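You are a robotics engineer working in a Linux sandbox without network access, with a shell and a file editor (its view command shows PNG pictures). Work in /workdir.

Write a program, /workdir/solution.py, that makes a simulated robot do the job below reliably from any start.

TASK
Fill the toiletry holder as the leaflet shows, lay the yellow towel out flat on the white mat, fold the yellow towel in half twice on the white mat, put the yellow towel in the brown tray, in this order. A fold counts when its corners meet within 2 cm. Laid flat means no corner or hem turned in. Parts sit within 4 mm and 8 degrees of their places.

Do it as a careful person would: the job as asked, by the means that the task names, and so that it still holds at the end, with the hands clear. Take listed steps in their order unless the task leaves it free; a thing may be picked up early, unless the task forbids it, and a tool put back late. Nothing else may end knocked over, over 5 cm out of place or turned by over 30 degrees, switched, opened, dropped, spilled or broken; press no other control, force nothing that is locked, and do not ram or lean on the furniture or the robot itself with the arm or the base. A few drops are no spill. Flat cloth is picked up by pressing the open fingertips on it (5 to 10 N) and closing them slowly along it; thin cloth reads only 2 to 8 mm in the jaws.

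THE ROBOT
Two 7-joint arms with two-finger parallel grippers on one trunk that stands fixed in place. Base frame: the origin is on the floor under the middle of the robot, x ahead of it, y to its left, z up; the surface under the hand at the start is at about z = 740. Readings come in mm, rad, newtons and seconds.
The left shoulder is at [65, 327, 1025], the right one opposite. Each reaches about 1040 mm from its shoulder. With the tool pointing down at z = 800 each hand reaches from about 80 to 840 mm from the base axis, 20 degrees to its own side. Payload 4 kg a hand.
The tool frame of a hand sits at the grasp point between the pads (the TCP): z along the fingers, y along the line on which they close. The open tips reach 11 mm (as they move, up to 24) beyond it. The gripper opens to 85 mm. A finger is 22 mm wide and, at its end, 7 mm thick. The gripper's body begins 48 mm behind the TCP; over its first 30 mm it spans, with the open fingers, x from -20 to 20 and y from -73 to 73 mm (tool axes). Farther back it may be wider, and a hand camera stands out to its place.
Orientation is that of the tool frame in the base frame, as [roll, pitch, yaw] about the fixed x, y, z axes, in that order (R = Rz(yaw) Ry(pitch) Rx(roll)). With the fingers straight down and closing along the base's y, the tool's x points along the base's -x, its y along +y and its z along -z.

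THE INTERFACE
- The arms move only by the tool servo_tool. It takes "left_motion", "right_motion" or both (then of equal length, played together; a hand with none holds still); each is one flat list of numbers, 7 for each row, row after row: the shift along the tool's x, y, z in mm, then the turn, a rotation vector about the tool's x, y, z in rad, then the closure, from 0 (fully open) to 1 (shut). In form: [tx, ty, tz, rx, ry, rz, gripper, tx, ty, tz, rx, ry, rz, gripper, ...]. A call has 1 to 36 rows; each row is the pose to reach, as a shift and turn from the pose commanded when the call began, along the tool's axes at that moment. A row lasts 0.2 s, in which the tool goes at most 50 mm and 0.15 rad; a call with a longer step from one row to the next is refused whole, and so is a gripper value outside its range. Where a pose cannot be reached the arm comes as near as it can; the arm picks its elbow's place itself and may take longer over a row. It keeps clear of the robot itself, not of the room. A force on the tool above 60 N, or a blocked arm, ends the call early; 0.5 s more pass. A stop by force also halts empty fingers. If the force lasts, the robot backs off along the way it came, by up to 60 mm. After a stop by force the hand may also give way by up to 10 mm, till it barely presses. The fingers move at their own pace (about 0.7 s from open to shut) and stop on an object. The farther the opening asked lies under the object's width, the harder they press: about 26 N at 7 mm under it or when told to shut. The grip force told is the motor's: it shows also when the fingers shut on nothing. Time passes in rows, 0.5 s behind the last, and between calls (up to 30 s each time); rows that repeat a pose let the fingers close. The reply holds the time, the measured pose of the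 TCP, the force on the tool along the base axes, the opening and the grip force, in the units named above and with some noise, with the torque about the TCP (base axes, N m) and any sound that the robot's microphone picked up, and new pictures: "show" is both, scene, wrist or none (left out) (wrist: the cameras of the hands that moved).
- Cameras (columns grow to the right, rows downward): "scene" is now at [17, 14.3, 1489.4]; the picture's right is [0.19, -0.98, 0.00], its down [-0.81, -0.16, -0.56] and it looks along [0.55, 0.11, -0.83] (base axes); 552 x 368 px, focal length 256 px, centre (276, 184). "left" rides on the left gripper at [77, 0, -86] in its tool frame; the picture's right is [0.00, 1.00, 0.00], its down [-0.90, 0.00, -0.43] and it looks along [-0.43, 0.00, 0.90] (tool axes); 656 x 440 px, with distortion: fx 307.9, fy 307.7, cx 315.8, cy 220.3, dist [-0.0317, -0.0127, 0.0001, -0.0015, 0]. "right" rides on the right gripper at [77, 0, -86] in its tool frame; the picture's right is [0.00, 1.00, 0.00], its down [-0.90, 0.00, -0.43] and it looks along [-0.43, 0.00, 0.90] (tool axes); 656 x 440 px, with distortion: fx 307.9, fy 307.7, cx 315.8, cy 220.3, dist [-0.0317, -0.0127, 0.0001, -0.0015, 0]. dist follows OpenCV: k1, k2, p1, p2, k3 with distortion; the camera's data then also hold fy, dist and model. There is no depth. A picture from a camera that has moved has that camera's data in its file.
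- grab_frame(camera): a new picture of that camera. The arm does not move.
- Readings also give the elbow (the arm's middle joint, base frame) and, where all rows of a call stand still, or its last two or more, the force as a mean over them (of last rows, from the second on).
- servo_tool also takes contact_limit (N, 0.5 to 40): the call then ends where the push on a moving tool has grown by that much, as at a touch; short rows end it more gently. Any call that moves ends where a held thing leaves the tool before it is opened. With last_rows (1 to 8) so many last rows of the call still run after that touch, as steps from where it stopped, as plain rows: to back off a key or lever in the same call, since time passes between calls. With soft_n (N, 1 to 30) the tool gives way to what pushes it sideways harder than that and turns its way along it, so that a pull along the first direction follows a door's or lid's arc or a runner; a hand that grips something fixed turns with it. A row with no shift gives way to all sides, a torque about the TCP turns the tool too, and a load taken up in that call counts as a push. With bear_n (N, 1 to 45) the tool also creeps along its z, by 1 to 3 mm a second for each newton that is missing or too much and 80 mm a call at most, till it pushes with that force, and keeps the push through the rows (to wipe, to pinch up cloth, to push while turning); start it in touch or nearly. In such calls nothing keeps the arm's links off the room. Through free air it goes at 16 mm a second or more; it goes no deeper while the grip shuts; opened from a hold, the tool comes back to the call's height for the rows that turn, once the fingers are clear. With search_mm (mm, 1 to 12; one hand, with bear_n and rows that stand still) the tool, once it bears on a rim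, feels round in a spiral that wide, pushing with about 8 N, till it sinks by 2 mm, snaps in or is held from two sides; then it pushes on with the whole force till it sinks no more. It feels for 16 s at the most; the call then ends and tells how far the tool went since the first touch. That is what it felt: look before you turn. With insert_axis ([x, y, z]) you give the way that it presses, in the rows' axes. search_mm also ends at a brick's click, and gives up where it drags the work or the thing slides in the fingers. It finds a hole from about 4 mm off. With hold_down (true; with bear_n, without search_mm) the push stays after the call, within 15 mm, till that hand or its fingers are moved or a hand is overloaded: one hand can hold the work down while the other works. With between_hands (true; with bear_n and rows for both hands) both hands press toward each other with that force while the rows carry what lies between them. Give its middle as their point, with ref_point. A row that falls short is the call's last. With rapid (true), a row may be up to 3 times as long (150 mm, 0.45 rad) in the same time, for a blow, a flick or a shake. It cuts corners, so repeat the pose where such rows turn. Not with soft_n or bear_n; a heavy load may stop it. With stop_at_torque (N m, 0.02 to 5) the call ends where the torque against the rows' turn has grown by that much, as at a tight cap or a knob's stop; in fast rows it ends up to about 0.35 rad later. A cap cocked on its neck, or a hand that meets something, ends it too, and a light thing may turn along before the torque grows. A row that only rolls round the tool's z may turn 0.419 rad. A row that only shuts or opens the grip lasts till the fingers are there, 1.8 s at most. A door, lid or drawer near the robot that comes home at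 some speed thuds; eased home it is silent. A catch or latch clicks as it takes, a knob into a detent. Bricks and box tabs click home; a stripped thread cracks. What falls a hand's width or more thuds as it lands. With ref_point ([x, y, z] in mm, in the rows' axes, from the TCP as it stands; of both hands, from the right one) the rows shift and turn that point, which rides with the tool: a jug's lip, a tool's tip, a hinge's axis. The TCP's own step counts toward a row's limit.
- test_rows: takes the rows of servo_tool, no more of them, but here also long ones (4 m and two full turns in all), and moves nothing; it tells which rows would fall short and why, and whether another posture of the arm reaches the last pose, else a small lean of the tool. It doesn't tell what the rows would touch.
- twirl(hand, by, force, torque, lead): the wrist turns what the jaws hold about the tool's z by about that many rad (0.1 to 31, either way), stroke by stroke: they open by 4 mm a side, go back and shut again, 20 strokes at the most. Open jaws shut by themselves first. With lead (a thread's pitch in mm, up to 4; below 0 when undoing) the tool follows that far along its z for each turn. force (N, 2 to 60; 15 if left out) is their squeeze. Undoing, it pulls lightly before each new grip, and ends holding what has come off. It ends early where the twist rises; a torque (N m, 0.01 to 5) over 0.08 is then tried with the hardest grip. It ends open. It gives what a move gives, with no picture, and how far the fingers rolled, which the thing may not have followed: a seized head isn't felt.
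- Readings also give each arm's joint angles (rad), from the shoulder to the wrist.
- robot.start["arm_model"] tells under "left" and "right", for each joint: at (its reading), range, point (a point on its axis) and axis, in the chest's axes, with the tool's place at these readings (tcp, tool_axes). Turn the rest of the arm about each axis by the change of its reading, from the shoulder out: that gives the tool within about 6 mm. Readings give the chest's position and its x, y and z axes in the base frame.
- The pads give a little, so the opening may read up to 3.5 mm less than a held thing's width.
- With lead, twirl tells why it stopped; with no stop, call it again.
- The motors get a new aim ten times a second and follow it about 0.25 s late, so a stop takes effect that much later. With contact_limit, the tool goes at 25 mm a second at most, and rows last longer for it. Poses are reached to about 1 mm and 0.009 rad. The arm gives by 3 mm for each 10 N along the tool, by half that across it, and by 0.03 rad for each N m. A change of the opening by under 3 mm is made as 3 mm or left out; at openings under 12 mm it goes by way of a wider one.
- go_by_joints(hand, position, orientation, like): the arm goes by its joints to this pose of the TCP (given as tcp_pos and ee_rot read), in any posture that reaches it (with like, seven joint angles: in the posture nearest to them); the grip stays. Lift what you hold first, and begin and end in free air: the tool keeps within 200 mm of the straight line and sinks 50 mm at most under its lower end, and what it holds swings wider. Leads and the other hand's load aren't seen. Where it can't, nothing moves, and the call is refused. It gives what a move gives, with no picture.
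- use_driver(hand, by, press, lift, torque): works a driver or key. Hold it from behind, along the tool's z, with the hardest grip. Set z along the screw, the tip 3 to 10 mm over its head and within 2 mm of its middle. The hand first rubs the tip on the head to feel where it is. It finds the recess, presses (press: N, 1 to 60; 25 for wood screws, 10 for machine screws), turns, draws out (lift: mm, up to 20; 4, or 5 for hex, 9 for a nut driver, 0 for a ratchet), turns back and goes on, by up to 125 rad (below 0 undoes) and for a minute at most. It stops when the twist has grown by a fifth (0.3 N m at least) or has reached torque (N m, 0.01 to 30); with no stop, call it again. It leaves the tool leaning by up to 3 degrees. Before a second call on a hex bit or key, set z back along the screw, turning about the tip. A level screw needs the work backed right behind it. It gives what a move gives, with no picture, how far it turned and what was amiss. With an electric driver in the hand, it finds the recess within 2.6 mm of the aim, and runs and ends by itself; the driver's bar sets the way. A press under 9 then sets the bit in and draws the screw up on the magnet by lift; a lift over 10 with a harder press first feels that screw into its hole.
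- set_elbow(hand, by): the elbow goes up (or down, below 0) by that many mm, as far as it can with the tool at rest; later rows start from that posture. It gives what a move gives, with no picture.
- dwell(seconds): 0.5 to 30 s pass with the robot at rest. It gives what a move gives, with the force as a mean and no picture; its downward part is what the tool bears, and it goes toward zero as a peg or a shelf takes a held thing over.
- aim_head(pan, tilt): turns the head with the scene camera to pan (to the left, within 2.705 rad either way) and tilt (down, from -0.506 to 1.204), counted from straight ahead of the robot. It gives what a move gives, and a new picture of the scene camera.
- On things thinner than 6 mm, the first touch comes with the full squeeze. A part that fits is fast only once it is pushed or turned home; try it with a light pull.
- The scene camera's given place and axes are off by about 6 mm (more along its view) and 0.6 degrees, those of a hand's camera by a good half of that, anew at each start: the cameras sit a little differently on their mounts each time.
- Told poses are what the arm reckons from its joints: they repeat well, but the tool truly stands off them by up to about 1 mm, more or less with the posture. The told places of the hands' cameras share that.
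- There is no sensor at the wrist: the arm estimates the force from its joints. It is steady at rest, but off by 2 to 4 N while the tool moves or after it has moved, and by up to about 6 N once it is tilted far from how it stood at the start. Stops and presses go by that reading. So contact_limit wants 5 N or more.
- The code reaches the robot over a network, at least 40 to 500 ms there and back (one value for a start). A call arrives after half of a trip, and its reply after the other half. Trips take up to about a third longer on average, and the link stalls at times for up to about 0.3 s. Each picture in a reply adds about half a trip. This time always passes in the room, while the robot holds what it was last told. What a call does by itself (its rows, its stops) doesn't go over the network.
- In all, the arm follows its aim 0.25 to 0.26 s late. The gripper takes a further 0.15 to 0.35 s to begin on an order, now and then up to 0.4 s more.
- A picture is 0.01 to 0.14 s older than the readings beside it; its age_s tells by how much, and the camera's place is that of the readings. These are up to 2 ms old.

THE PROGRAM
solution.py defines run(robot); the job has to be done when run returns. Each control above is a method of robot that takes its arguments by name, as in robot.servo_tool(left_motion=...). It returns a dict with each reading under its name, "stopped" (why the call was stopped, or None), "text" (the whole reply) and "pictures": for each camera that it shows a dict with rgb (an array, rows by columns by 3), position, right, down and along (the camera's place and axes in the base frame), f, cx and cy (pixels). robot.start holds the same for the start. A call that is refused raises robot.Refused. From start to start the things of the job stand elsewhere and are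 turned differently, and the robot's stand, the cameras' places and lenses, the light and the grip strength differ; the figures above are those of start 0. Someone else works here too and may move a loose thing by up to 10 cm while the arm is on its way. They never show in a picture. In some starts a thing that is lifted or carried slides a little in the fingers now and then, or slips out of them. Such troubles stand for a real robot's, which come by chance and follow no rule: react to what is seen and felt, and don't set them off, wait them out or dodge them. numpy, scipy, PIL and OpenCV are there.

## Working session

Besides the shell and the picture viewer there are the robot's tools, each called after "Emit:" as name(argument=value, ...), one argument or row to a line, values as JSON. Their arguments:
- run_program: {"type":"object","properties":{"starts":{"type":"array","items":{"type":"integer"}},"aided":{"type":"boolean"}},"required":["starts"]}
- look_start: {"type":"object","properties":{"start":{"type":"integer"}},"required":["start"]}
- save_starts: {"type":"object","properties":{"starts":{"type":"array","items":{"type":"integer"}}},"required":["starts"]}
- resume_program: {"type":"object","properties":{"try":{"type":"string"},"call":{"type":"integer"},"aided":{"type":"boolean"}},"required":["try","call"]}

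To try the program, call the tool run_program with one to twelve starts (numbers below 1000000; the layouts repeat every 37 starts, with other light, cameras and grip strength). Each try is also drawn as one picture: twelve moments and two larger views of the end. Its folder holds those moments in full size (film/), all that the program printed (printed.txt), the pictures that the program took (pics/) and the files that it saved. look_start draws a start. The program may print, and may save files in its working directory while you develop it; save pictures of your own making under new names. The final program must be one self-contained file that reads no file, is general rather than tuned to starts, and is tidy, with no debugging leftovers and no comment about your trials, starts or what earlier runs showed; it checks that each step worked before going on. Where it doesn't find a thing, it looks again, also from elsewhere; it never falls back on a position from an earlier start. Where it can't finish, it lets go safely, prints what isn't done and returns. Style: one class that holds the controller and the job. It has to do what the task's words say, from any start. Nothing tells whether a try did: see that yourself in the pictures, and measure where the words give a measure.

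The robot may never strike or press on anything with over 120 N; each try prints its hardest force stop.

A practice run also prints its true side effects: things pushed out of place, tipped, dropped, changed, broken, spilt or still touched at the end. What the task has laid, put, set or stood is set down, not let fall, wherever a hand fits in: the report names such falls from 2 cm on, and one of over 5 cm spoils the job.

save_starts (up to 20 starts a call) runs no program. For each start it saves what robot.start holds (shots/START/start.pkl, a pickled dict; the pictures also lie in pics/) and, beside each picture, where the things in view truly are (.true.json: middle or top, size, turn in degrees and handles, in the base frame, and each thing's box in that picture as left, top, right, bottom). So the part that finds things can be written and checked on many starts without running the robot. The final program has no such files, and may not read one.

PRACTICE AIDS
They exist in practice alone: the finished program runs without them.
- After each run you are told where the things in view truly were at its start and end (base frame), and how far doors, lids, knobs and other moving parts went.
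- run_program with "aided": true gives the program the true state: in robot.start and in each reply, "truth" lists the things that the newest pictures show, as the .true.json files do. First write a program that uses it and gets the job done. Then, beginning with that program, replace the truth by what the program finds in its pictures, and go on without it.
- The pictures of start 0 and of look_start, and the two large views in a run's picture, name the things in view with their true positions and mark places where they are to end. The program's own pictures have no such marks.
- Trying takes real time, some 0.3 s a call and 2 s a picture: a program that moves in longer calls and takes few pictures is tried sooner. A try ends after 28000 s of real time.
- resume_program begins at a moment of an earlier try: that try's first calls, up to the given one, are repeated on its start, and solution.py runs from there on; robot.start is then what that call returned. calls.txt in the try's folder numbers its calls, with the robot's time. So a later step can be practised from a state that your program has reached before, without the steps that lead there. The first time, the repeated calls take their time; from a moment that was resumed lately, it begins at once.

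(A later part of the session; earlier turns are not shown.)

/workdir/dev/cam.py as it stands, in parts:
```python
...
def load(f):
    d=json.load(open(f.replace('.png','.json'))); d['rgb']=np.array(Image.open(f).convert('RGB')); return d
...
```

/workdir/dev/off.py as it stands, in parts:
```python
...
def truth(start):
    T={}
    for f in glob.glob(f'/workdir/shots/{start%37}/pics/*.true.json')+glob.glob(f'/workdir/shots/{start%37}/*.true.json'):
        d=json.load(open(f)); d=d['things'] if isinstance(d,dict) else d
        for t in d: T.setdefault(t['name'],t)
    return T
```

```bash
cd /workdir && cat src/d_holder.py; cat dev/off.py dev/pic.py dev/t8.py dev/v.py; ls runs | tail -30
```

```text
    # ---------------------------------------------------------------- looking around

    def make_room(self, hand):
        """Park the other hand."""
        other = HANDS[hand == "left"]
        side = 1 if other == "left" else -1
        park = np.array([430, 480 * side, 1030, 90 * side, 0, 0, self.opening[other]], float)
        if np.linalg.norm(self.pose(other)[:3] - park[:3]) > 20:
            self.travel(other, park)

    def search(self, names):
        """Look over the table from one place after another until all the named things are seen."""
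        for name in names:
            self.seen.pop(name, None)
        for hand, x, y, yaw in (("left", 560, 460, 90), ("left", 520, 600, 60), ("left", 600, 280, 90),
                                ("left", 430, 380, 0), ("left", 700, 450, 20), ("left", 560, 120, 45),
                                ("left", 480, 720, 90), ("right", 560, -150, -60), ("right", 560, -420, -60)):
            self.make_room(hand)
            self.travel(hand, self.within_reach(hand, np.array([x, y, 1090, yaw, 0, 0, self.opening[hand]], float)))
            view = self.look(hand)
            for name in names:
                known = self.seen.get(name, {"merit": 1.05})["merit"]
                thing = known < 1.5 and self.find(view, name)
                if thing and thing["merit"] > known:
                    self.seen[name] = thing
            if all(name in self.seen for name in names):
                return
        raise Setback("not found: " + ", ".join(name for name in names if name not in self.seen))

    def inspect(self, name, stance):
        """Look at a thing from right above it, following it if it has been moved. Returns the view."""
        for _ in range(5):
            if name not in self.seen:
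                self.search([name])
            place = self.seen[name]["place"]
            pose = stance(self.seen[name])
            self.travel("left", self.within_reach("left", self.changed(
                self.over("left", place, 1010, pose[3], pose[4:6]), opening=pose[6])))
            view = self.look("left")
            thing = self.find(view, name, place)
            if thing is None:
                del self.seen[name]
                continue
            self.seen[name] = thing
            if np.linalg.norm(thing["place"][:2] - place[:2]) < 30:
                return view
        raise Setback(f"lost sight of the {name}")

    def calibrate(self, hand, name):
        """Learn how a hand's camera sits, and just where a thing is, by rolling the hand above it."""
        for _ in range(3):
            if name not in self.seen:
                self.search([name])
            self.make_room(hand)
            place = self.seen.pop(name)["place"]
            views = []
            for roll in (-90, 0, 90):
                yaw = bearing(place - SHOULDER[hand]) + roll
                self.travel(hand, self.within_reach(hand, np.array([*place[:2], 880, yaw, 0, 0, FULL_OPENING])), 880)
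                views.append(self.look(hand))
            sights = [sight for sight in (self.find(view, name, place) for view in views) if sight]
            if len(sights) > 1:
                self.seen[name] = thing = sights[-1]
                if np.ptp([sight["place"] for sight in sights], axis=0).max() < 25:
                    for reaches in ((20, 12, 6), (6, 3, 2.5)):
                        thing = self.fit(views, name, self.grounded(name, thing), (20, 20, 0.1, 1, 1, 10), reaches,
                                         calibrate=True)
                    if thing["support"] > 0.6:
                        self.seen[name] = thing
                        return
                    self.mount[hand] = np.zeros(6)
        raise Setback(f"could not measure the {name}")

    # ---------------------------------------------------------------- filling the holder

    def track_holder(self, view):
        """Update the holder's place, and that of the parts in it. Tells whether it stands where it was expected."""
        holder = self.fit([view], "holder", self.seen["holder"], (3, 3, 0.1, 0.05, 0.05, 2), (5, 3, 2.5))
        if holder["support"] > 0.55:
            self.seen["holder"] = holder
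            self.seen.update({name: self.seat(name) for name in self.filled})
        return holder["support"] > 0.55

    def view_holder(self):
        """Look at the holder from high above, following it if it has been moved. Returns the view."""
        for _ in range(4):
            place = self.seen["holder"]["place"]
            self.travel("left", self.within_reach("left", self.over("left", place, 1080, 90)))
            view = self.look("left")
            if self.track_holder(view):
                return view
            for name in self.filled:
                self.seen.pop(name, None)
            holder = self.find(view, "holder", place, 220)
            if holder is None:
                self.search(["holder"])
                holder = self.seen["holder"]
            else:
                holder = self.fit([view], "holder", holder, (5, 5, 1, 1, 1, 3), (4, 2.5))
            self.seen["holder"] = self.grounded("holder", holder)
            self.seen.update({name: self.seat(name) for name in self.filled})
        raise Setback("the holder does not stay in place")

    def seat(self, name, height=-RECESS_DEPTH, roll=0):
        """A part's place and turn when its foot is this high above the rim of its recess."""
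        holder = self.seen["holder"]
        middle = HOLDER_SIZE[2] / 2 + height + self.shapes[name][-1][:, 2].max()
        return {"place": holder["place"] + holder["turn"] @ [*LEAFLET[name], middle], "roll": roll,
                "turn": holder["turn"] @ turn(roll * UP)}

    def is_seated(self, view, name):
        seat = self.seat(name)
        part = self.fit([view], name, seat, (4, 4, 1, 2, 2, 4))
        return part["support"] > 0.35 and np.linalg.norm(part["place"] - seat["place"]) < 5

    @staticmethod
    def stands(thing):
        return thing["turn"][2, 2] > 0.7

    def merit(self, pose, name):
        """How well the left hand can stand at a pose and rise from it; 0 is as good as need be."""
        reach = min(self.slack("left", self.changed(pose, lift * UP)) for lift in (0, 110))
        return min(reach, 0) * 20 + min(reach - 15, 0) * 0.1 + min(self.clearance(pose, [name]) - 6, 0)

    def grips(self, name, thing):
        """Poses that take a part, the handiest first: by its top if it stands, from its top's side if it lies."""
        place, axis = thing["place"], thing["turn"][:, 2]
        opening = 42
        if not self.stands(thing):
            body = self.shapes[name][0] @ thing["turn"].T
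            opening = np.ptp(body @ unit(np.cross(axis, UP))) + 24
            floor = max(place[2] - min(np.ptp(body[:, 2]) / 2, 25), TABLE)
            options = [(np.append(place[:2] + 4 * heading(top), floor + 4 + abs(lean) / 5 + abs(aside) / 3),
                        top + skew + side, -lean * heading(top + skew) + aside * heading(top + skew + 90))
                       for skew in (0, -22, 22) for aside in (0, -12, 12)
                       for lean in (40, 30, 50, 15, 0, -20, -35, -50) for side in (0, 180)
                       for top in bearing(axis) + np.array([0, 180] if name == "soap" else [0])]
        elif name == "soap":
            ends = [heading(bearing(thing["turn"][:, 0]) + end) for end in (0, 180)]
            options = [(place + [*(-10 * end), 8], bearing(end), lean * end)
                       for lean in (12, 20, 4, 28, -12, 36, -20, -28, -36) for end in ends]
        else:
            outward = unit((place - SHOULDER["left"])[:2])
            options = [(place + 25 * UP, yaw, (0, 0)) for yaw in (90, 120, -90)] + [
                (place + 28 * UP, bearing(outward), lean * outward) for lean in (20, 26, 32, 38, 44)]
        return [self.pose_at("left", tips, frame([0, 0, 0, yaw, *lean]), opening) for tips, yaw, lean in options]

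    def carried(self, held, goal):
        """The hand's pose that brings a held part to a goal."""
        change = goal["turn"] @ held["turn"].T
        grip = held["grip"]
        return self.pose_at("left", goal["place"] + change @ (grip[:3] - held["place"]), change @ frame(grip), grip[6])

    def resting_places(self, name, thing):
        """Ways to leave a part on a free spot of the mat: upright, or else lying with its top toward the arm."""
        others = [other["place"][:2] for key, other in self.seen.items() if key not in (name, "mat")]
        spots = [self.seen["mat"]["place"][:2] + [x, y] for x in (0, -60, 50) for y in (0, -80)]
        spot = max(spots, key=lambda spot: min(min(np.linalg.norm(spot - other) for other in others), 260))
        turns = [(turn(roll * UP), 0) for roll in range(0, 360, 20)]
        if name == "soap" and not self.stands(thing):
            turns += [(upright @ turn((180, 0, 0)), 0) for upright, _ in turns]
        if not self.stands(thing):
            home = bearing(SHOULDER["left"][:2] - spot) - bearing(thing["turn"][:, 2])
            turns += [(turn((home + off) * UP) @ thing["turn"], 25 + abs(off) / 10) for off in range(-90, 91, 30)]
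        return [{"turn": rest, "cost": cost,
                 "place": self.grounded(name, {"place": spot, "turn": rest})["place"] + MAT_SIZE[2] * UP}
                for rest, cost in turns]

    def destinations(self, name, thing):
        if not self.stands(thing):
            return self.resting_places(name, thing)
        return [self.seat(name, roll=roll) for roll in range(0, 360, 180 if name == "soap" else 20)]

    def best_goal(self, name, held, goals):
        """The goal to which the hand brings a held part best, and its merit."""
        def merit(goal):
            pose = self.changed(self.carried(held, goal), opening=held["width"] + 8)
            lean = np.linalg.norm(pose[4:6])
            backward = -pose[4:6] @ unit((pose[:3] - SHOULDER["left"])[:2])
            return (self.merit(pose, name) - goal.get("cost", 0) - abs(pose[3] - held["grip"][3]) / 200
                    - max(backward - 25, 0) - 3 * max(lean - 65, 0))

        return max(((goal, merit(goal)) for goal in goals), key=lambda option: option[1])

    def best_grip(self, name, thing):
        best, goals = (None, -np.inf), self.destinations(name, thing)
        for rank, grip in enumerate(self.grips(name, thing)):
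            merit = self.merit(grip, name) * 3 - 0.15 * min(rank, 50 + rank / 4)
            if merit > best[1]:
                merit += self.best_goal(name, dict(thing, grip=grip, width=grip[6] - 21), goals)[1]
                best = max(best, (grip, merit), key=lambda option: option[1])
        if best[1] < -150:
            raise Setback(f"the hand cannot get at the {name}")
        return best[0]

    def take(self, name):
        """Pick a part up and note how it sits in the hand."""
        above = self.inspect(name, lambda thing: self.best_grip(name, thing) if self.stands(thing)
                             else np.array([0, 0, 0, 90, 0, 0, FULL_OPENING]))
        thing = self.seen[name]
        grip = self.best_grip(name, thing)
        self.travel("left", self.changed(grip, 42 * UP), 860 if self.stands(thing) else 925)
        close = self.look("left")
        check = self.fit([close], name, thing, (5, 5, 0.3, 0.1, 0.1, 5))
        if check["support"] < 0.3 or np.linalg.norm(check["place"] - thing["place"]) > 6:
            raise Setback(f"the {name} has moved")
        thing = self.fit([above, close], name, thing, (5, 5, 1, 0.1, 0.1, 5), (3, 2.5))
        grip = min(self.grips(name, thing), key=lambda pose: np.linalg.norm(pose - grip))
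        self.move({"left": [self.changed(grip, 22 * UP)]}, step=5, rest=0, contact_limit=8)
        self.follow({"left": [grip]}, step=4, contact_limit=8)
        if self.pose("left")[2] > grip[2] + 6:
            raise Setback(f"something is in the way of the {name}")
        self.set_opening("left", 13)
        grip = self.pose("left")
        sideways = frame(grip)[:, 1]
        if not self.stands(thing):
            skew = wrap(bearing(sideways) - bearing(thing["turn"][:, 2]) - 90, 180)
        else:
            skew = wrap(bearing(sideways) - bearing(thing["turn"][:, 1]), 180) if name == "soap" else 0
        rest = turn(skew * UP) @ thing["turn"]
        pinched = self.shapes[name][-1 if self.stands(thing) else 0] @ rest.T
        if abs(self.width("left") - np.ptp(pinched[:, :2] @ unit(sideways[:2]))) > 6:
            raise Setback(f"missed the {name}")
        self.held = {"name": name, "grip": grip, "width": self.width("left"), "turn": rest,
                     "place": thing["place"] + sideways * ((grip[:3] - thing["place"]) @ sideways)}
        view = self.look("left")
        points, normals = self.outline(view, name, self.held["place"], self.held["turn"])
        pixels = self.project(view, self.held["place"] + points @ self.held["turn"].T)
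        offset, weight = self.edges(view, name, pixels, normals, 6)
        ends = (weight > 0.5) & (abs(normals[:, 1]) > 0.7) & (points[:, 2] > 20)
        self.held["marks"] = ((pixels + offset[:, None] * normals)[ends], normals[ends])

    def holds_part(self):
        return self.held is not None and self.width("left") > self.held["width"] - 5

    def check_hold(self, view):
        """Make sure that the part still sits in the fingers as it did when they closed."""
        held, now = self.held, self.pose("left")
        if not self.holds_part():
            raise Setback(f"the {held['name']} has slipped out")
        change = frame(now) @ frame(held["grip"]).T
        self.seen[held["name"]] = {"place": now[:3] + change @ (held["place"] - held["grip"][:3]),
                                   "turn": change @ held["turn"]}
        if len(held["marks"][0]) > 4:
            offset, weight = self.edges(view, held["name"], *held["marks"], 16)
            if (weight > 0.5).sum() > 2 and np.median(abs(offset[weight > 0.5])) > 3:
                raise Setback(f"the {held['name']} has slid in the fingers")

    def insert(self):
        """Carry the held part to the holder and set it into its recess."""
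        def pose(height):
            return self.carried(self.held, self.seat(name, height, roll))

        def is_in():
            return self.pose("left")[2] < pose(-RECESS_DEPTH / 2)[2]

        def in_line():
            view = self.look("left")
            self.check_hold(view)
            return self.track_holder(view)

        name = self.held["name"]
        for _ in range(4):
            roll = self.best_goal(name, self.held, self.destinations(name, self.held))[0]["roll"]
            self.travel("left", pose(85))
            if in_line():
                self.move({"left": [pose(22)]}, step=25)
                if in_line():
                    break
            del self.seen[name]
            self.view_holder()
        else:
            raise Setback("the holder does not stay in place")
        self.follow({"left": [pose(5)]}, step=4, rest=2, contact_limit=8)
        self.follow({"left": [pose(-RECESS_DEPTH - 12)]}, step=2.5, rest=0, contact_limit=7)
        down = (frame(self.pose("left")).T @ -self.seen["holder"]["turn"][:, 2]).tolist()
        for feel in ({}, {"search_mm": 6}):
            if self.holds_part() and not is_in():
                self.play({"left": [self.pose("left")] * 12}, bear_n=10, insert_axis=down, **feel)
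        if not is_in():
            raise Setback(f"the {name} does not go in")
        if self.pose("left")[2] > pose(3 - RECESS_DEPTH)[2]:
            self.follow({"left": [self.changed(self.pose("left"), -14 * UP)]}, step=2.5, rest=0, contact_limit=8)
        self.release_part()

    def release_part(self):
        self.set_opening("left", min(self.held["width"] + (8 if self.held["name"] == "soap" else 12), FULL_OPENING))
        self.held = None
        self.move({"left": [self.changed(self.pose("left"), z=885)]}, step=25)

    def set_down(self):
        """Set the held part down on the mat, upright if the grip allows."""
        name, now = self.held["name"], self.pose("left")
        self.move({"left": [self.within_reach("left", self.changed(now, z=max(now[2], 935)))]}, step=25)
        goal = self.best_goal(name, self.held, self.resting_places(name, self.held))[0]
        pose = self.carried(self.held, goal)
        self.travel("left", self.changed(pose, 30 * UP), 935)
        self.follow({"left": [self.changed(pose, -8 * UP)]}, step=2.5, rest=0, contact_limit=6)
        self.release_part()
        self.seen[name] = goal

    def free_left_hand(self):
        """After a setback: set down what is still held, and rise."""
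        if self.holds_part():
            try:
                return self.set_down()
            except Setback:
                if self.holds_part():
                    raise
        self.held = None
        self.set_opening("left", min(max(self.width("left") + 8, 42), FULL_OPENING))
        now = self.pose("left")
        self.move({"left": [self.within_reach("left", self.changed(now, z=max(now[2], 925)))]}, step=25)

    def place_part(self, name):
        for _ in range(10):
            try:
                self.take(name)
                if not self.stands(self.held):
                    self.set_down()
                    continue
                self.insert()
                self.seen[name] = self.seat(name)
                view = self.look("left")
                if not self.track_holder(view):
                    view = self.view_holder()
            except Setback as setback:
                print(f"Trying again: {setback}.")
                self.free_left_hand()
                view = self.view_holder()
            if self.is_seated(view, name):
                self.filled.append(name)
                self.seen[name] = self.seat(name)
                return
        raise Setback(f"the {name} could not be put into the holder")

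    def fill_holder(self):
        self.search(["holder", "mat", *LEAFLET])
        self.calibrate("left", "holder")
        for _ in range(3):
            for name in LEAFLET:
                if name not in self.filled:
                    self.place_part(name)
            view = self.view_holder()
            self.filled = [name for name in LEAFLET if self.is_seated(view, name)]
            if len(self.filled) == len(LEAFLET):
                return
        raise Setback("not all parts are in the holder")
import sys,glob,json,re,pickle,numpy as np,cv2
sys.path.insert(0,'/workdir/dev')
from cam import load
from pic import pics
exec(''.join(open(f).read() for f in sorted(glob.glob('/workdir/src/*.py'))))
np.set_printoptions(precision=1,suppress=True,linewidth=200)
class R:
    start=pickle.load(open('/workdir/shots/0/start.pkl','rb'))
    Refused=Exception
def truth(start):
    T={}
    for f in glob.glob(f'/workdir/shots/{start%37}/pics/*.true.json')+glob.glob(f'/workdir/shots/{start%37}/*.true.json'):
        d=json.load(open(f)); d=d['things'] if isinstance(d,dict) else d
        for t in d: T.setdefault(t['name'],t)
    return T
import sys,re,os
def pics(run):
    ns=[(int(l.split()[0]),re.search(r"'camera': '(\w+)'",l).group(1)) for l in open(f'/workdir/runs/{run}/log.txt') if re.match(r'\d+ grab_',l)]
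    fs=sorted(f for f in os.listdir(f'/workdir/runs/{run}/pics') if f.endswith('.png') and not f.startswith('000'))
    fs=fs[len(fs)-len(ns):]
    return {n:f'/workdir/runs/{run}/pics/{f}' for (n,c),f in zip(ns,fs)}
if __name__=='__main__':
    P=pics(sys.argv[1]); print(' '.join(P[int(a)] for a in sys.argv[2:]) if sys.argv[2:] else P)
exec(open('/workdir/dev/off.py').read())
from PIL import Image
def draw(j,v,near,half=230,extra=(),k=1.0):
    o=j.silhouette(v,near); im=(j.from_above(v,v['rgb'],near,half,746,1/k)*300).clip(0,255).astype(np.uint8)
    px=lambda p:tuple(((np.array(p)[:2]-near[:2]+half)*k).round().astype(int).tolist())
    txt=''
    if o is not None:
        for p in o[::3]: cv2.circle(im,px(p),0,(255,0,0),-1)
        pk,q=j.tips(o)
        for i in pk: cv2.circle(im,px(o[i]),4,(0,0,255),1)
        C=j.corners(o); txt='%.2f %s'%(j.area(o)/290**2,np.linalg.norm(C-np.roll(C,-1,0),axis=1).round().astype(int).tolist())
    for p in extra: cv2.drawMarker(im,px(p),(0,0,0),0,7)
    im=np.ascontiguousarray(im.transpose(1,0,2)[::-1,::-1]); n=im.shape[0]-1
    if o is not None:
        for i,qq in zip(pk,q): a,b=px(o[i]); cv2.putText(im,'%d'%qq,(n-b+4,n-a),0,0.4,(0,0,255))
    cv2.putText(im,txt,(4,14),0,0.45,(200,0,0)); return im
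def sheet(ims,cols,out='/tmp/a.png'):
    ims=list(ims)+[ims[0]*0]*(-len(ims)%cols)
    Image.fromarray(np.vstack([np.hstack(ims[i:i+cols]) for i in range(0,len(ims),cols)])).save(out)
if __name__=='__main__':
    ims=[]
    for s in (1,3,5):
        j=Job(R); j.view_of('right',load(f'/workdir/runs/027_start{s}/pics/005_right.png')); T=truth(s)['yellow towel']
        ims.append(draw(j,j.view_of('right',load(f'/workdir/runs/027_start{s}/pics/006_right.png')),np.array(T['centre']),extra=T['own_corners']))
    for f in ('011_start0/pics/031_right.png','013_start0/pics/043_right.png','014_start0/pics/052_right.png'):
        j=Job(R); j.view_of('right',load('/workdir/start0/pics/000_right.png')); ims.append(draw(j,j.view_of('right',load('/workdir/runs/'+f)),np.array([530,150])))
    sheet(ims,3)
import sys,numpy as np
from PIL import Image,ImageDraw
# usage: v.py out cols scale rot files...
out,cols,sc,rot=sys.argv[1],int(sys.argv[2]),float(sys.argv[3]),int(sys.argv[4])
ims=[]
for f in sys.argv[5:]:
    i=Image.open(f).convert('RGB')
    if rot and 'scene' not in f: i=i.rotate(rot)
    i=i.resize((int(i.width*sc),int(i.height*sc)),Image.BICUBIC); ImageDraw.Draw(i).text((3,3),'/'.join(f.split('/')[-3:]),fill=(255,0,0)); ims.append(i)
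w=max(i.width for i in ims);h=max(i.height for i in ims)
M=Image.new('RGB',(w*cols,h*((len(ims)+cols-1)//cols)))
for k,i in enumerate(ims): M.paste(i,((k%cols)*w,(k//cols)*h))
M.save(out)
029_start1
029_start10
029_start16
029_start2
029_start27
029_start29
029_start3
029_start6
030_start10
030_start2
030_start27
030_start29
030_start40
030_start45
031_start0
031_start29
031_start5
032_start0
032_start29
032_start5
033_start0
034_start0
035_start0
036_start0
037_start0
038_start0
039_start0
040_start0
041_start0
042_start0
```

```bash
cd /workdir && ls runs/042_start0 runs/042_start0/film runs/042_start0/pics | head -50; python3 - <<'E'
import json,glob
exec(open('dev/off.py').read())
for s in range(37):
    T=truth(s)
    m=[t for n,t in T.items() if 'mat' in n and 'goal' not in n][0]; tr=[t for n,t in T.items() if 'tray' in n and 'goal' not in n]; h=[t for n,t in T.items() if 'holder' in n and 'goal' not in n][0]
    tw=T.get('yellow towel')
    print(s,'mat',m.get('centre',m.get('top'))[:2],'holder',h['centre'][:2],h['yaw'],'tray',tr and tr[0].get('centre',tr[0].get('top'))[:2],tr and tr[0]['yaw'],'towel',tw and tw['centre'][:2])
E
```

```text
runs/042_start0:
calls.txt
film
film.png
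log.txt
pics
printed.txt
solution.py

runs/042_start0/film:
00_200s.png
01_200s.png
02_214s.png
03_214s.png
04_214s.png
05_214s.png
06_227s.png
07_227s.png
08_227s.png
09_227s.png
10_239s.png
11_239s.png

runs/042_start0/pics:
104_right.json
104_right.png
106_left.json
106_left.png
110_right.json
110_right.png
117_right.json
117_right.png
119_right.json
119_right.png
122_right.json
122_right.png
0 mat [530.0, 150.0] holder [435.0, 549.0] -17.0 tray [666.0, -171.0] -71.0 towel [440.0, -202.0]
1 mat [630.0, 100.0] holder [518.0, 423.0] -90.0 tray [768.0, -243.0] -92.0 towel [531.0, -301.0]
2 mat [530.0, 100.0] holder [404.0, 402.0] -101.0 tray [691.0, -243.0] -59.0 towel [424.0, -325.0]
3 mat [580.0, 150.0] holder [474.0, 494.0] -98.0 tray [697.0, -180.0] -93.0 towel [494.0, -249.0]
4 mat [530.0, 150.0] holder [446.0, 442.0] -80.0 tray [687.0, -169.0] -94.0 towel [436.0, -255.0]
5 mat [530.0, 0.0] holder [431.0, 295.0] -93.0 tray [704.0, -338.0] -79.0 towel [431.0, -392.0]
6 mat [630.0, 50.0] holder [611.0, 237.0] 3.0 tray [826.0, -282.0] -105.0 towel [532.0, -364.0]
7 mat [630.0, 50.0] holder [576.0, 314.0] 84.0 tray [830.0, -277.0] -71.0 towel [524.0, -350.0]
8 mat [630.0, 100.0] holder [527.0, 390.0] -89.0 tray [757.0, -203.0] -91.0 towel [524.0, -274.0]
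9 mat [530.0, 150.0] holder [418.0, 437.0] -96.0 tray [666.0, -206.0] -78.0 towel [425.0, -203.0]
10 mat [530.0, 150.0] holder [517.0, 342.0] -84.0 tray [661.0, -197.0] -79.0 towel [427.0, -203.0]
11 mat [530.0, 150.0] holder [413.0, 466.0] -84.0 tray [724.0, -168.0] -91.0 towel [447.0, -202.0]
12 mat [530.0, 150.0] holder [447.0, 357.0] -111.0 tray [686.0, -182.0] -100.0 towel [437.0, -248.0]
13 mat [580.0, 100.0] holder [513.0, 407.0] -98.0 tray [737.0, -224.0] -90.0 towel [466.0, -288.0]
14 mat [630.0, 100.0] holder [523.0, 421.0] -83.0 tray [749.0, -209.0] -86.0 towel [531.0, -249.0]
15 mat [530.0, 150.0] holder [428.0, 429.0] -90.0 tray [671.0, -190.0] -94.0 towel [434.0, -248.0]
16 mat [530.0, 150.0] holder [432.0, 344.0] -166.0 tray [675.0, -171.0] -95.0 towel [436.0, -259.0]
17 mat [530.0, 50.0] holder [408.0, 340.0] 101.0 tray [721.0, -252.0] -80.0 towel [440.0, -339.0]
18 mat [530.0, 150.0] holder [420.0, 360.0] -90.0 tray [652.0, -172.0] -85.0 towel [425.0, -246.0]
19 mat [580.0, 100.0] holder [470.0, 385.0] -92.0 tray [736.0, -230.0] -58.0 towel [479.0, -300.0]
20 mat [580.0, 100.0] holder [483.0, 389.0] -91.0 tray [794.0, -222.0] -84.0 towel [484.0, -305.0]
21 mat [530.0, 100.0] holder [472.0, 393.0] -96.0 tray [672.0, -241.0] -99.0 towel [431.0, -338.0]
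22 mat [530.0, 50.0] holder [417.0, 309.0] 81.0 tray [655.0, -296.0] -94.0 towel [445.0, -305.0]
23 mat [630.0, 50.0] holder [587.0, 253.0] -126.0 tray [759.0, -267.0] -84.0 towel [530.0, -301.0]
24 mat [580.0, 100.0] holder [463.0, 417.0] -91.0 tray [729.0, -218.0] -93.0 towel [488.0, -300.0]
25 mat [530.0, 100.0] holder [467.0, 286.0] -55.0 tray [656.0, -237.0] -96.0 towel [423.0, -295.0]
26 mat [580.0, 150.0] holder [470.0, 430.0] -89.0 tray [752.0, -190.0] -73.0 towel [475.0, -210.0]
27 mat [630.0, 50.0] holder [548.0, 262.0] -68.0 tray [763.0, -282.0] -77.0 towel [529.0, -331.0]
28 mat [530.0, 50.0] holder [422.0, 341.0] -90.0 tray [706.0, -292.0] -94.0 towel [433.0, -335.0]
29 mat [630.0, 0.0] holder [527.0, 329.0] -99.0 tray [769.0, -344.0] -92.0 towel [539.0, -413.0]
30 mat [530.0, 50.0] holder [418.0, 351.0] -85.0 tray [711.0, -277.0] -97.0 towel [423.0, -340.0]
31 mat [530.0, 50.0] holder [421.0, 450.0] 88.0 tray [760.0, -255.0] -81.0 towel [422.0, -315.0]
32 mat [530.0, 50.0] holder [420.0, 353.0] -87.0 tray [681.0, -248.0] -87.0 towel [431.0, -339.0]
33 mat [530.0, 0.0] holder [409.0, 288.0] -94.0 tray [676.0, -352.0] -118.0 towel [430.0, -425.0]
34 mat [530.0, 100.0] holder [402.0, 435.0] -90.0 tray [707.0, -240.0] -110.0 towel [421.0, -306.0]
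35 mat [530.0, 100.0] holder [425.0, 440.0] -99.0 tray [657.0, -218.0] -81.0 towel [433.0, -266.0]
36 mat [630.0, 50.0] holder [543.0, 380.0] -85.0 tray [777.0, -295.0] -95.0 towel [537.0, -336.0]
```

View /workdir/start0/pics/000_scene.png

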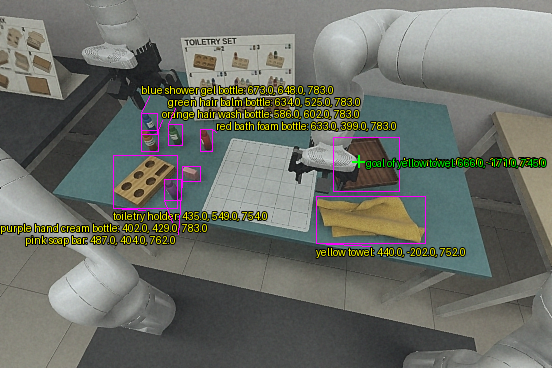

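```bash
cd /workdir && head -5 runs/042_start0/calls.txt | cut -c1-200; tail -5 runs/042_start0/calls.txt | cut -c1-200; wc -l runs/042_start0/calls.txt; tail -22 runs/042_start0/log.txt | cut -c1-220; head -3 runs/032_start0/calls.txt | cut -c1-200; head -4 runs/032_start0/log.txt | cut -c1-200; sed -n 36,41p runs/032_start0/calls.txt | cut -c1-150; grep -n "^3[6-9] " runs/032_start0/log.txt | cut -c1-150; python3 -c "
import json,glob
d=json.load(open(glob.glob('shots/0/pics/*scene*.true.json')[0])); d=d['things'] if isinstance(d,dict) else d
for t in d:
    if 'towel' in t['name'] or 'tray' in t['name'] or 'mat' in t['name']: print(t)"
```

```text
1 12.2 s go_by_joints
2 24.9 s go_by_joints
3 26.8 s servo_tool
4 28.7 s servo_tool
5 29.0 s grab_frame
89 233.8 s servo_tool
90 234.1 s grab_frame
91 236.1 s servo_tool
92 238.2 s servo_tool
93 238.5 s grab_frame
93 runs/042_start0/calls.txt
5 servo  r n18 p[585.6, 61.1, 836.8] F[-0.4, 1.0, -1.1] w75.7 g0.0  214.0 12
6 grab_ {'camera': 'right'}   None 13
7 servo  r n2 p[585.7, 61.7, 802.3] F[0.9, -0.8, 0.2] w75.7 g0.1  215.6 14
8 servo {'contact_limit': 7} r n6 p[585.2, 61.4, 778.1] F[-0.9, 0.6, 0.3] w75.7 g0.0  217.5 17
      TOWEL [[674, 17, 762], [673, 16, 745], [675, 13, 751], [688, 16, 763]] 0.28 775.0
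9 servo {'bear_n': 8} r n24 p[588.4, 62.7, 778.0] F[2.2, 0.9, 8.0] w19.7 g22.3  223.6 42
      TOWEL [[655, 22, 763], [653, 18, 745], [656, 16, 751], [668, 20, 762]] 0.2 787.0
10 servo  r n3 p[588.4, 62.7, 778.0] F[2.1, 0.8, 8.3] w19.7 g22.6  225.0 48
11 servo  r n7 p[583.9, 61.0, 876.3] F[-0.4, 0.1, -2.2] w17.1 g23.2  227.2 57
      TOWEL [[624, 4, 814], [570, 9, 774], [606, 7, 790], [624, 8, 794]] 0.13 886.0
12 grab_ {'camera': 'right'}   None 59
      TOWEL [[624, 4, 815], [569, 9, 774], [606, 6, 791], [623, 7, 793]] 0.13 886.0
13 servo  r n27 p[649.5, -200.0, 787.0] F[-1.4, -1.4, 1.0] w16.5 g21.8  233.8 86
      TOWEL [[720, -238, 767], [719, -233, 748], [728, -237, 754], [733, -233, 766]] 0.2 796.0
14 grab_ {'camera': 'right'}   None 88
      TOWEL [[720, -238, 767], [719, -233, 748], [728, -237, 754], [733, -233, 766]] 0.2 795.0
15 servo  r n3 p[649.1, -200.1, 782.3] F[0.4, 0.0, -0.4] w80.0 g0.1  236.1 95
      TOWEL [[748, -226, 765], [744, -220, 748], [753, -223, 754], [758, -217, 766]] 0.24 787.0
16 servo  r n7 p[649.5, -198.8, 884.2] F[1.5, 0.3, -2.8] w80.0 g0.2  238.2 98
      TOWEL [[748, -226, 765], [744, -220, 748], [753, -223, 754], [758, -217, 766]] 0.24 788.0
17 grab_ {'camera': 'right'}   None 100
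mount {'left': [1.36, 0.92, -0.3, 0.0, -0.04, -0.03], 'right': [0.83, 1.09, -4.32, -0.04, 0.2, 0.08], 'scene': [0.0, 0.0, 0.0, 0.0, 0.0, 0.0]}
1 12.2 s go_by_joints
2 24.9 s go_by_joints
3 26.8 s servo_tool
      TOWEL [[359, -99, 743], [433, -375, 745], [514, -292, 743], [450, -35, 761]] 0.46 773.0
1 go_by {'hand': 'right'} r n0 p[450.3, -330.0, 1050.1] F[1.1, 1.3, -0.7] w85.3 g0.1  12.2 13
2 go_by {'hand': 'left'} l n0 p[450.0, 330.2, 1049.9] F[0.3, -1.2, -0.5] w85.3 g0.0  24.9 31
3 servo  r n5 p[429.8, -479.7, 1053.7] F[-0.5, 0.8, -0.6] w85.3 g0.0  26.8 34
36 110.2 s servo_tool
37 116.6 s servo_tool
38 120.3 s servo_tool
39 120.6 s grab_frame
40 126.7 s servo_tool
41 126.9 s grab_frame
50:36 servo  l n11 p[422.2, 242.3, 920.5] F[1.1, -0.9, -0.4] w50.5 g0.1 | r n11 p[421.9, 28.1, 922.4] F[0.3, 0.7, -1.0] w49.9 g0.0  110.2 253
52:37 servo  r n28 p[431.1, -480.2, 1054.0] F[0.8, -0.7, -1.8] w49.9 g0.1  116.6 262
53:38 servo  l n15 p[471.5, 134.7, 1099.6] F[0.3, -0.8, 0.2] w85.3 g0.0  120.3 268
54:39 grab_ {'camera': 'left'}   None 269
{'name': 'yellow towel', 'centre': [440.0, -202.0, 752.0], 'corners': [[477.0, -39.0, 756.0], [359.0, -99.0, 743.0], [391.0, -356.0, 747.0], [539.0, -295.0, 754.0]], 'top_z': 773.0, 'own_corners': [[359.0, -99.0, 743.0], [433.0, -375.0, 745.0], [514.0, -292.0, 743.0], [450.0, -35.0, 761.0]], 'lies_open': 0.46, 'box': [316, 196, 425, 243]}
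{'name': 'white mat', 'top': [530.0, 150.0, 742.0], 'size': [350.0, 340.0], 'yaw': -90.0}
{'name': 'brown tray', 'top': [666.0, -171.0, 745.0], 'size': [203.0, 203.0], 'yaw': -71.0}
{'name': 'brown tray', 'centre': [666.0, -171.0, 752.0], 'size': [215.0, 215.0, 24.0], 'yaw': -71.0, 'tilt': 0, 'foot_top_z': [740.0, 764.0], 'box': [333, 137, 399, 191]}
```

```bash
cd /workdir && python3 dev/v.py /tmp/a.png 2 0.8 0 runs/042_start0/pics/110_right.png runs/042_start0/pics/117_right.png runs/042_start0/pics/119_right.png runs/042_start0/pics/122_right.png
```

```text
(no output)
```

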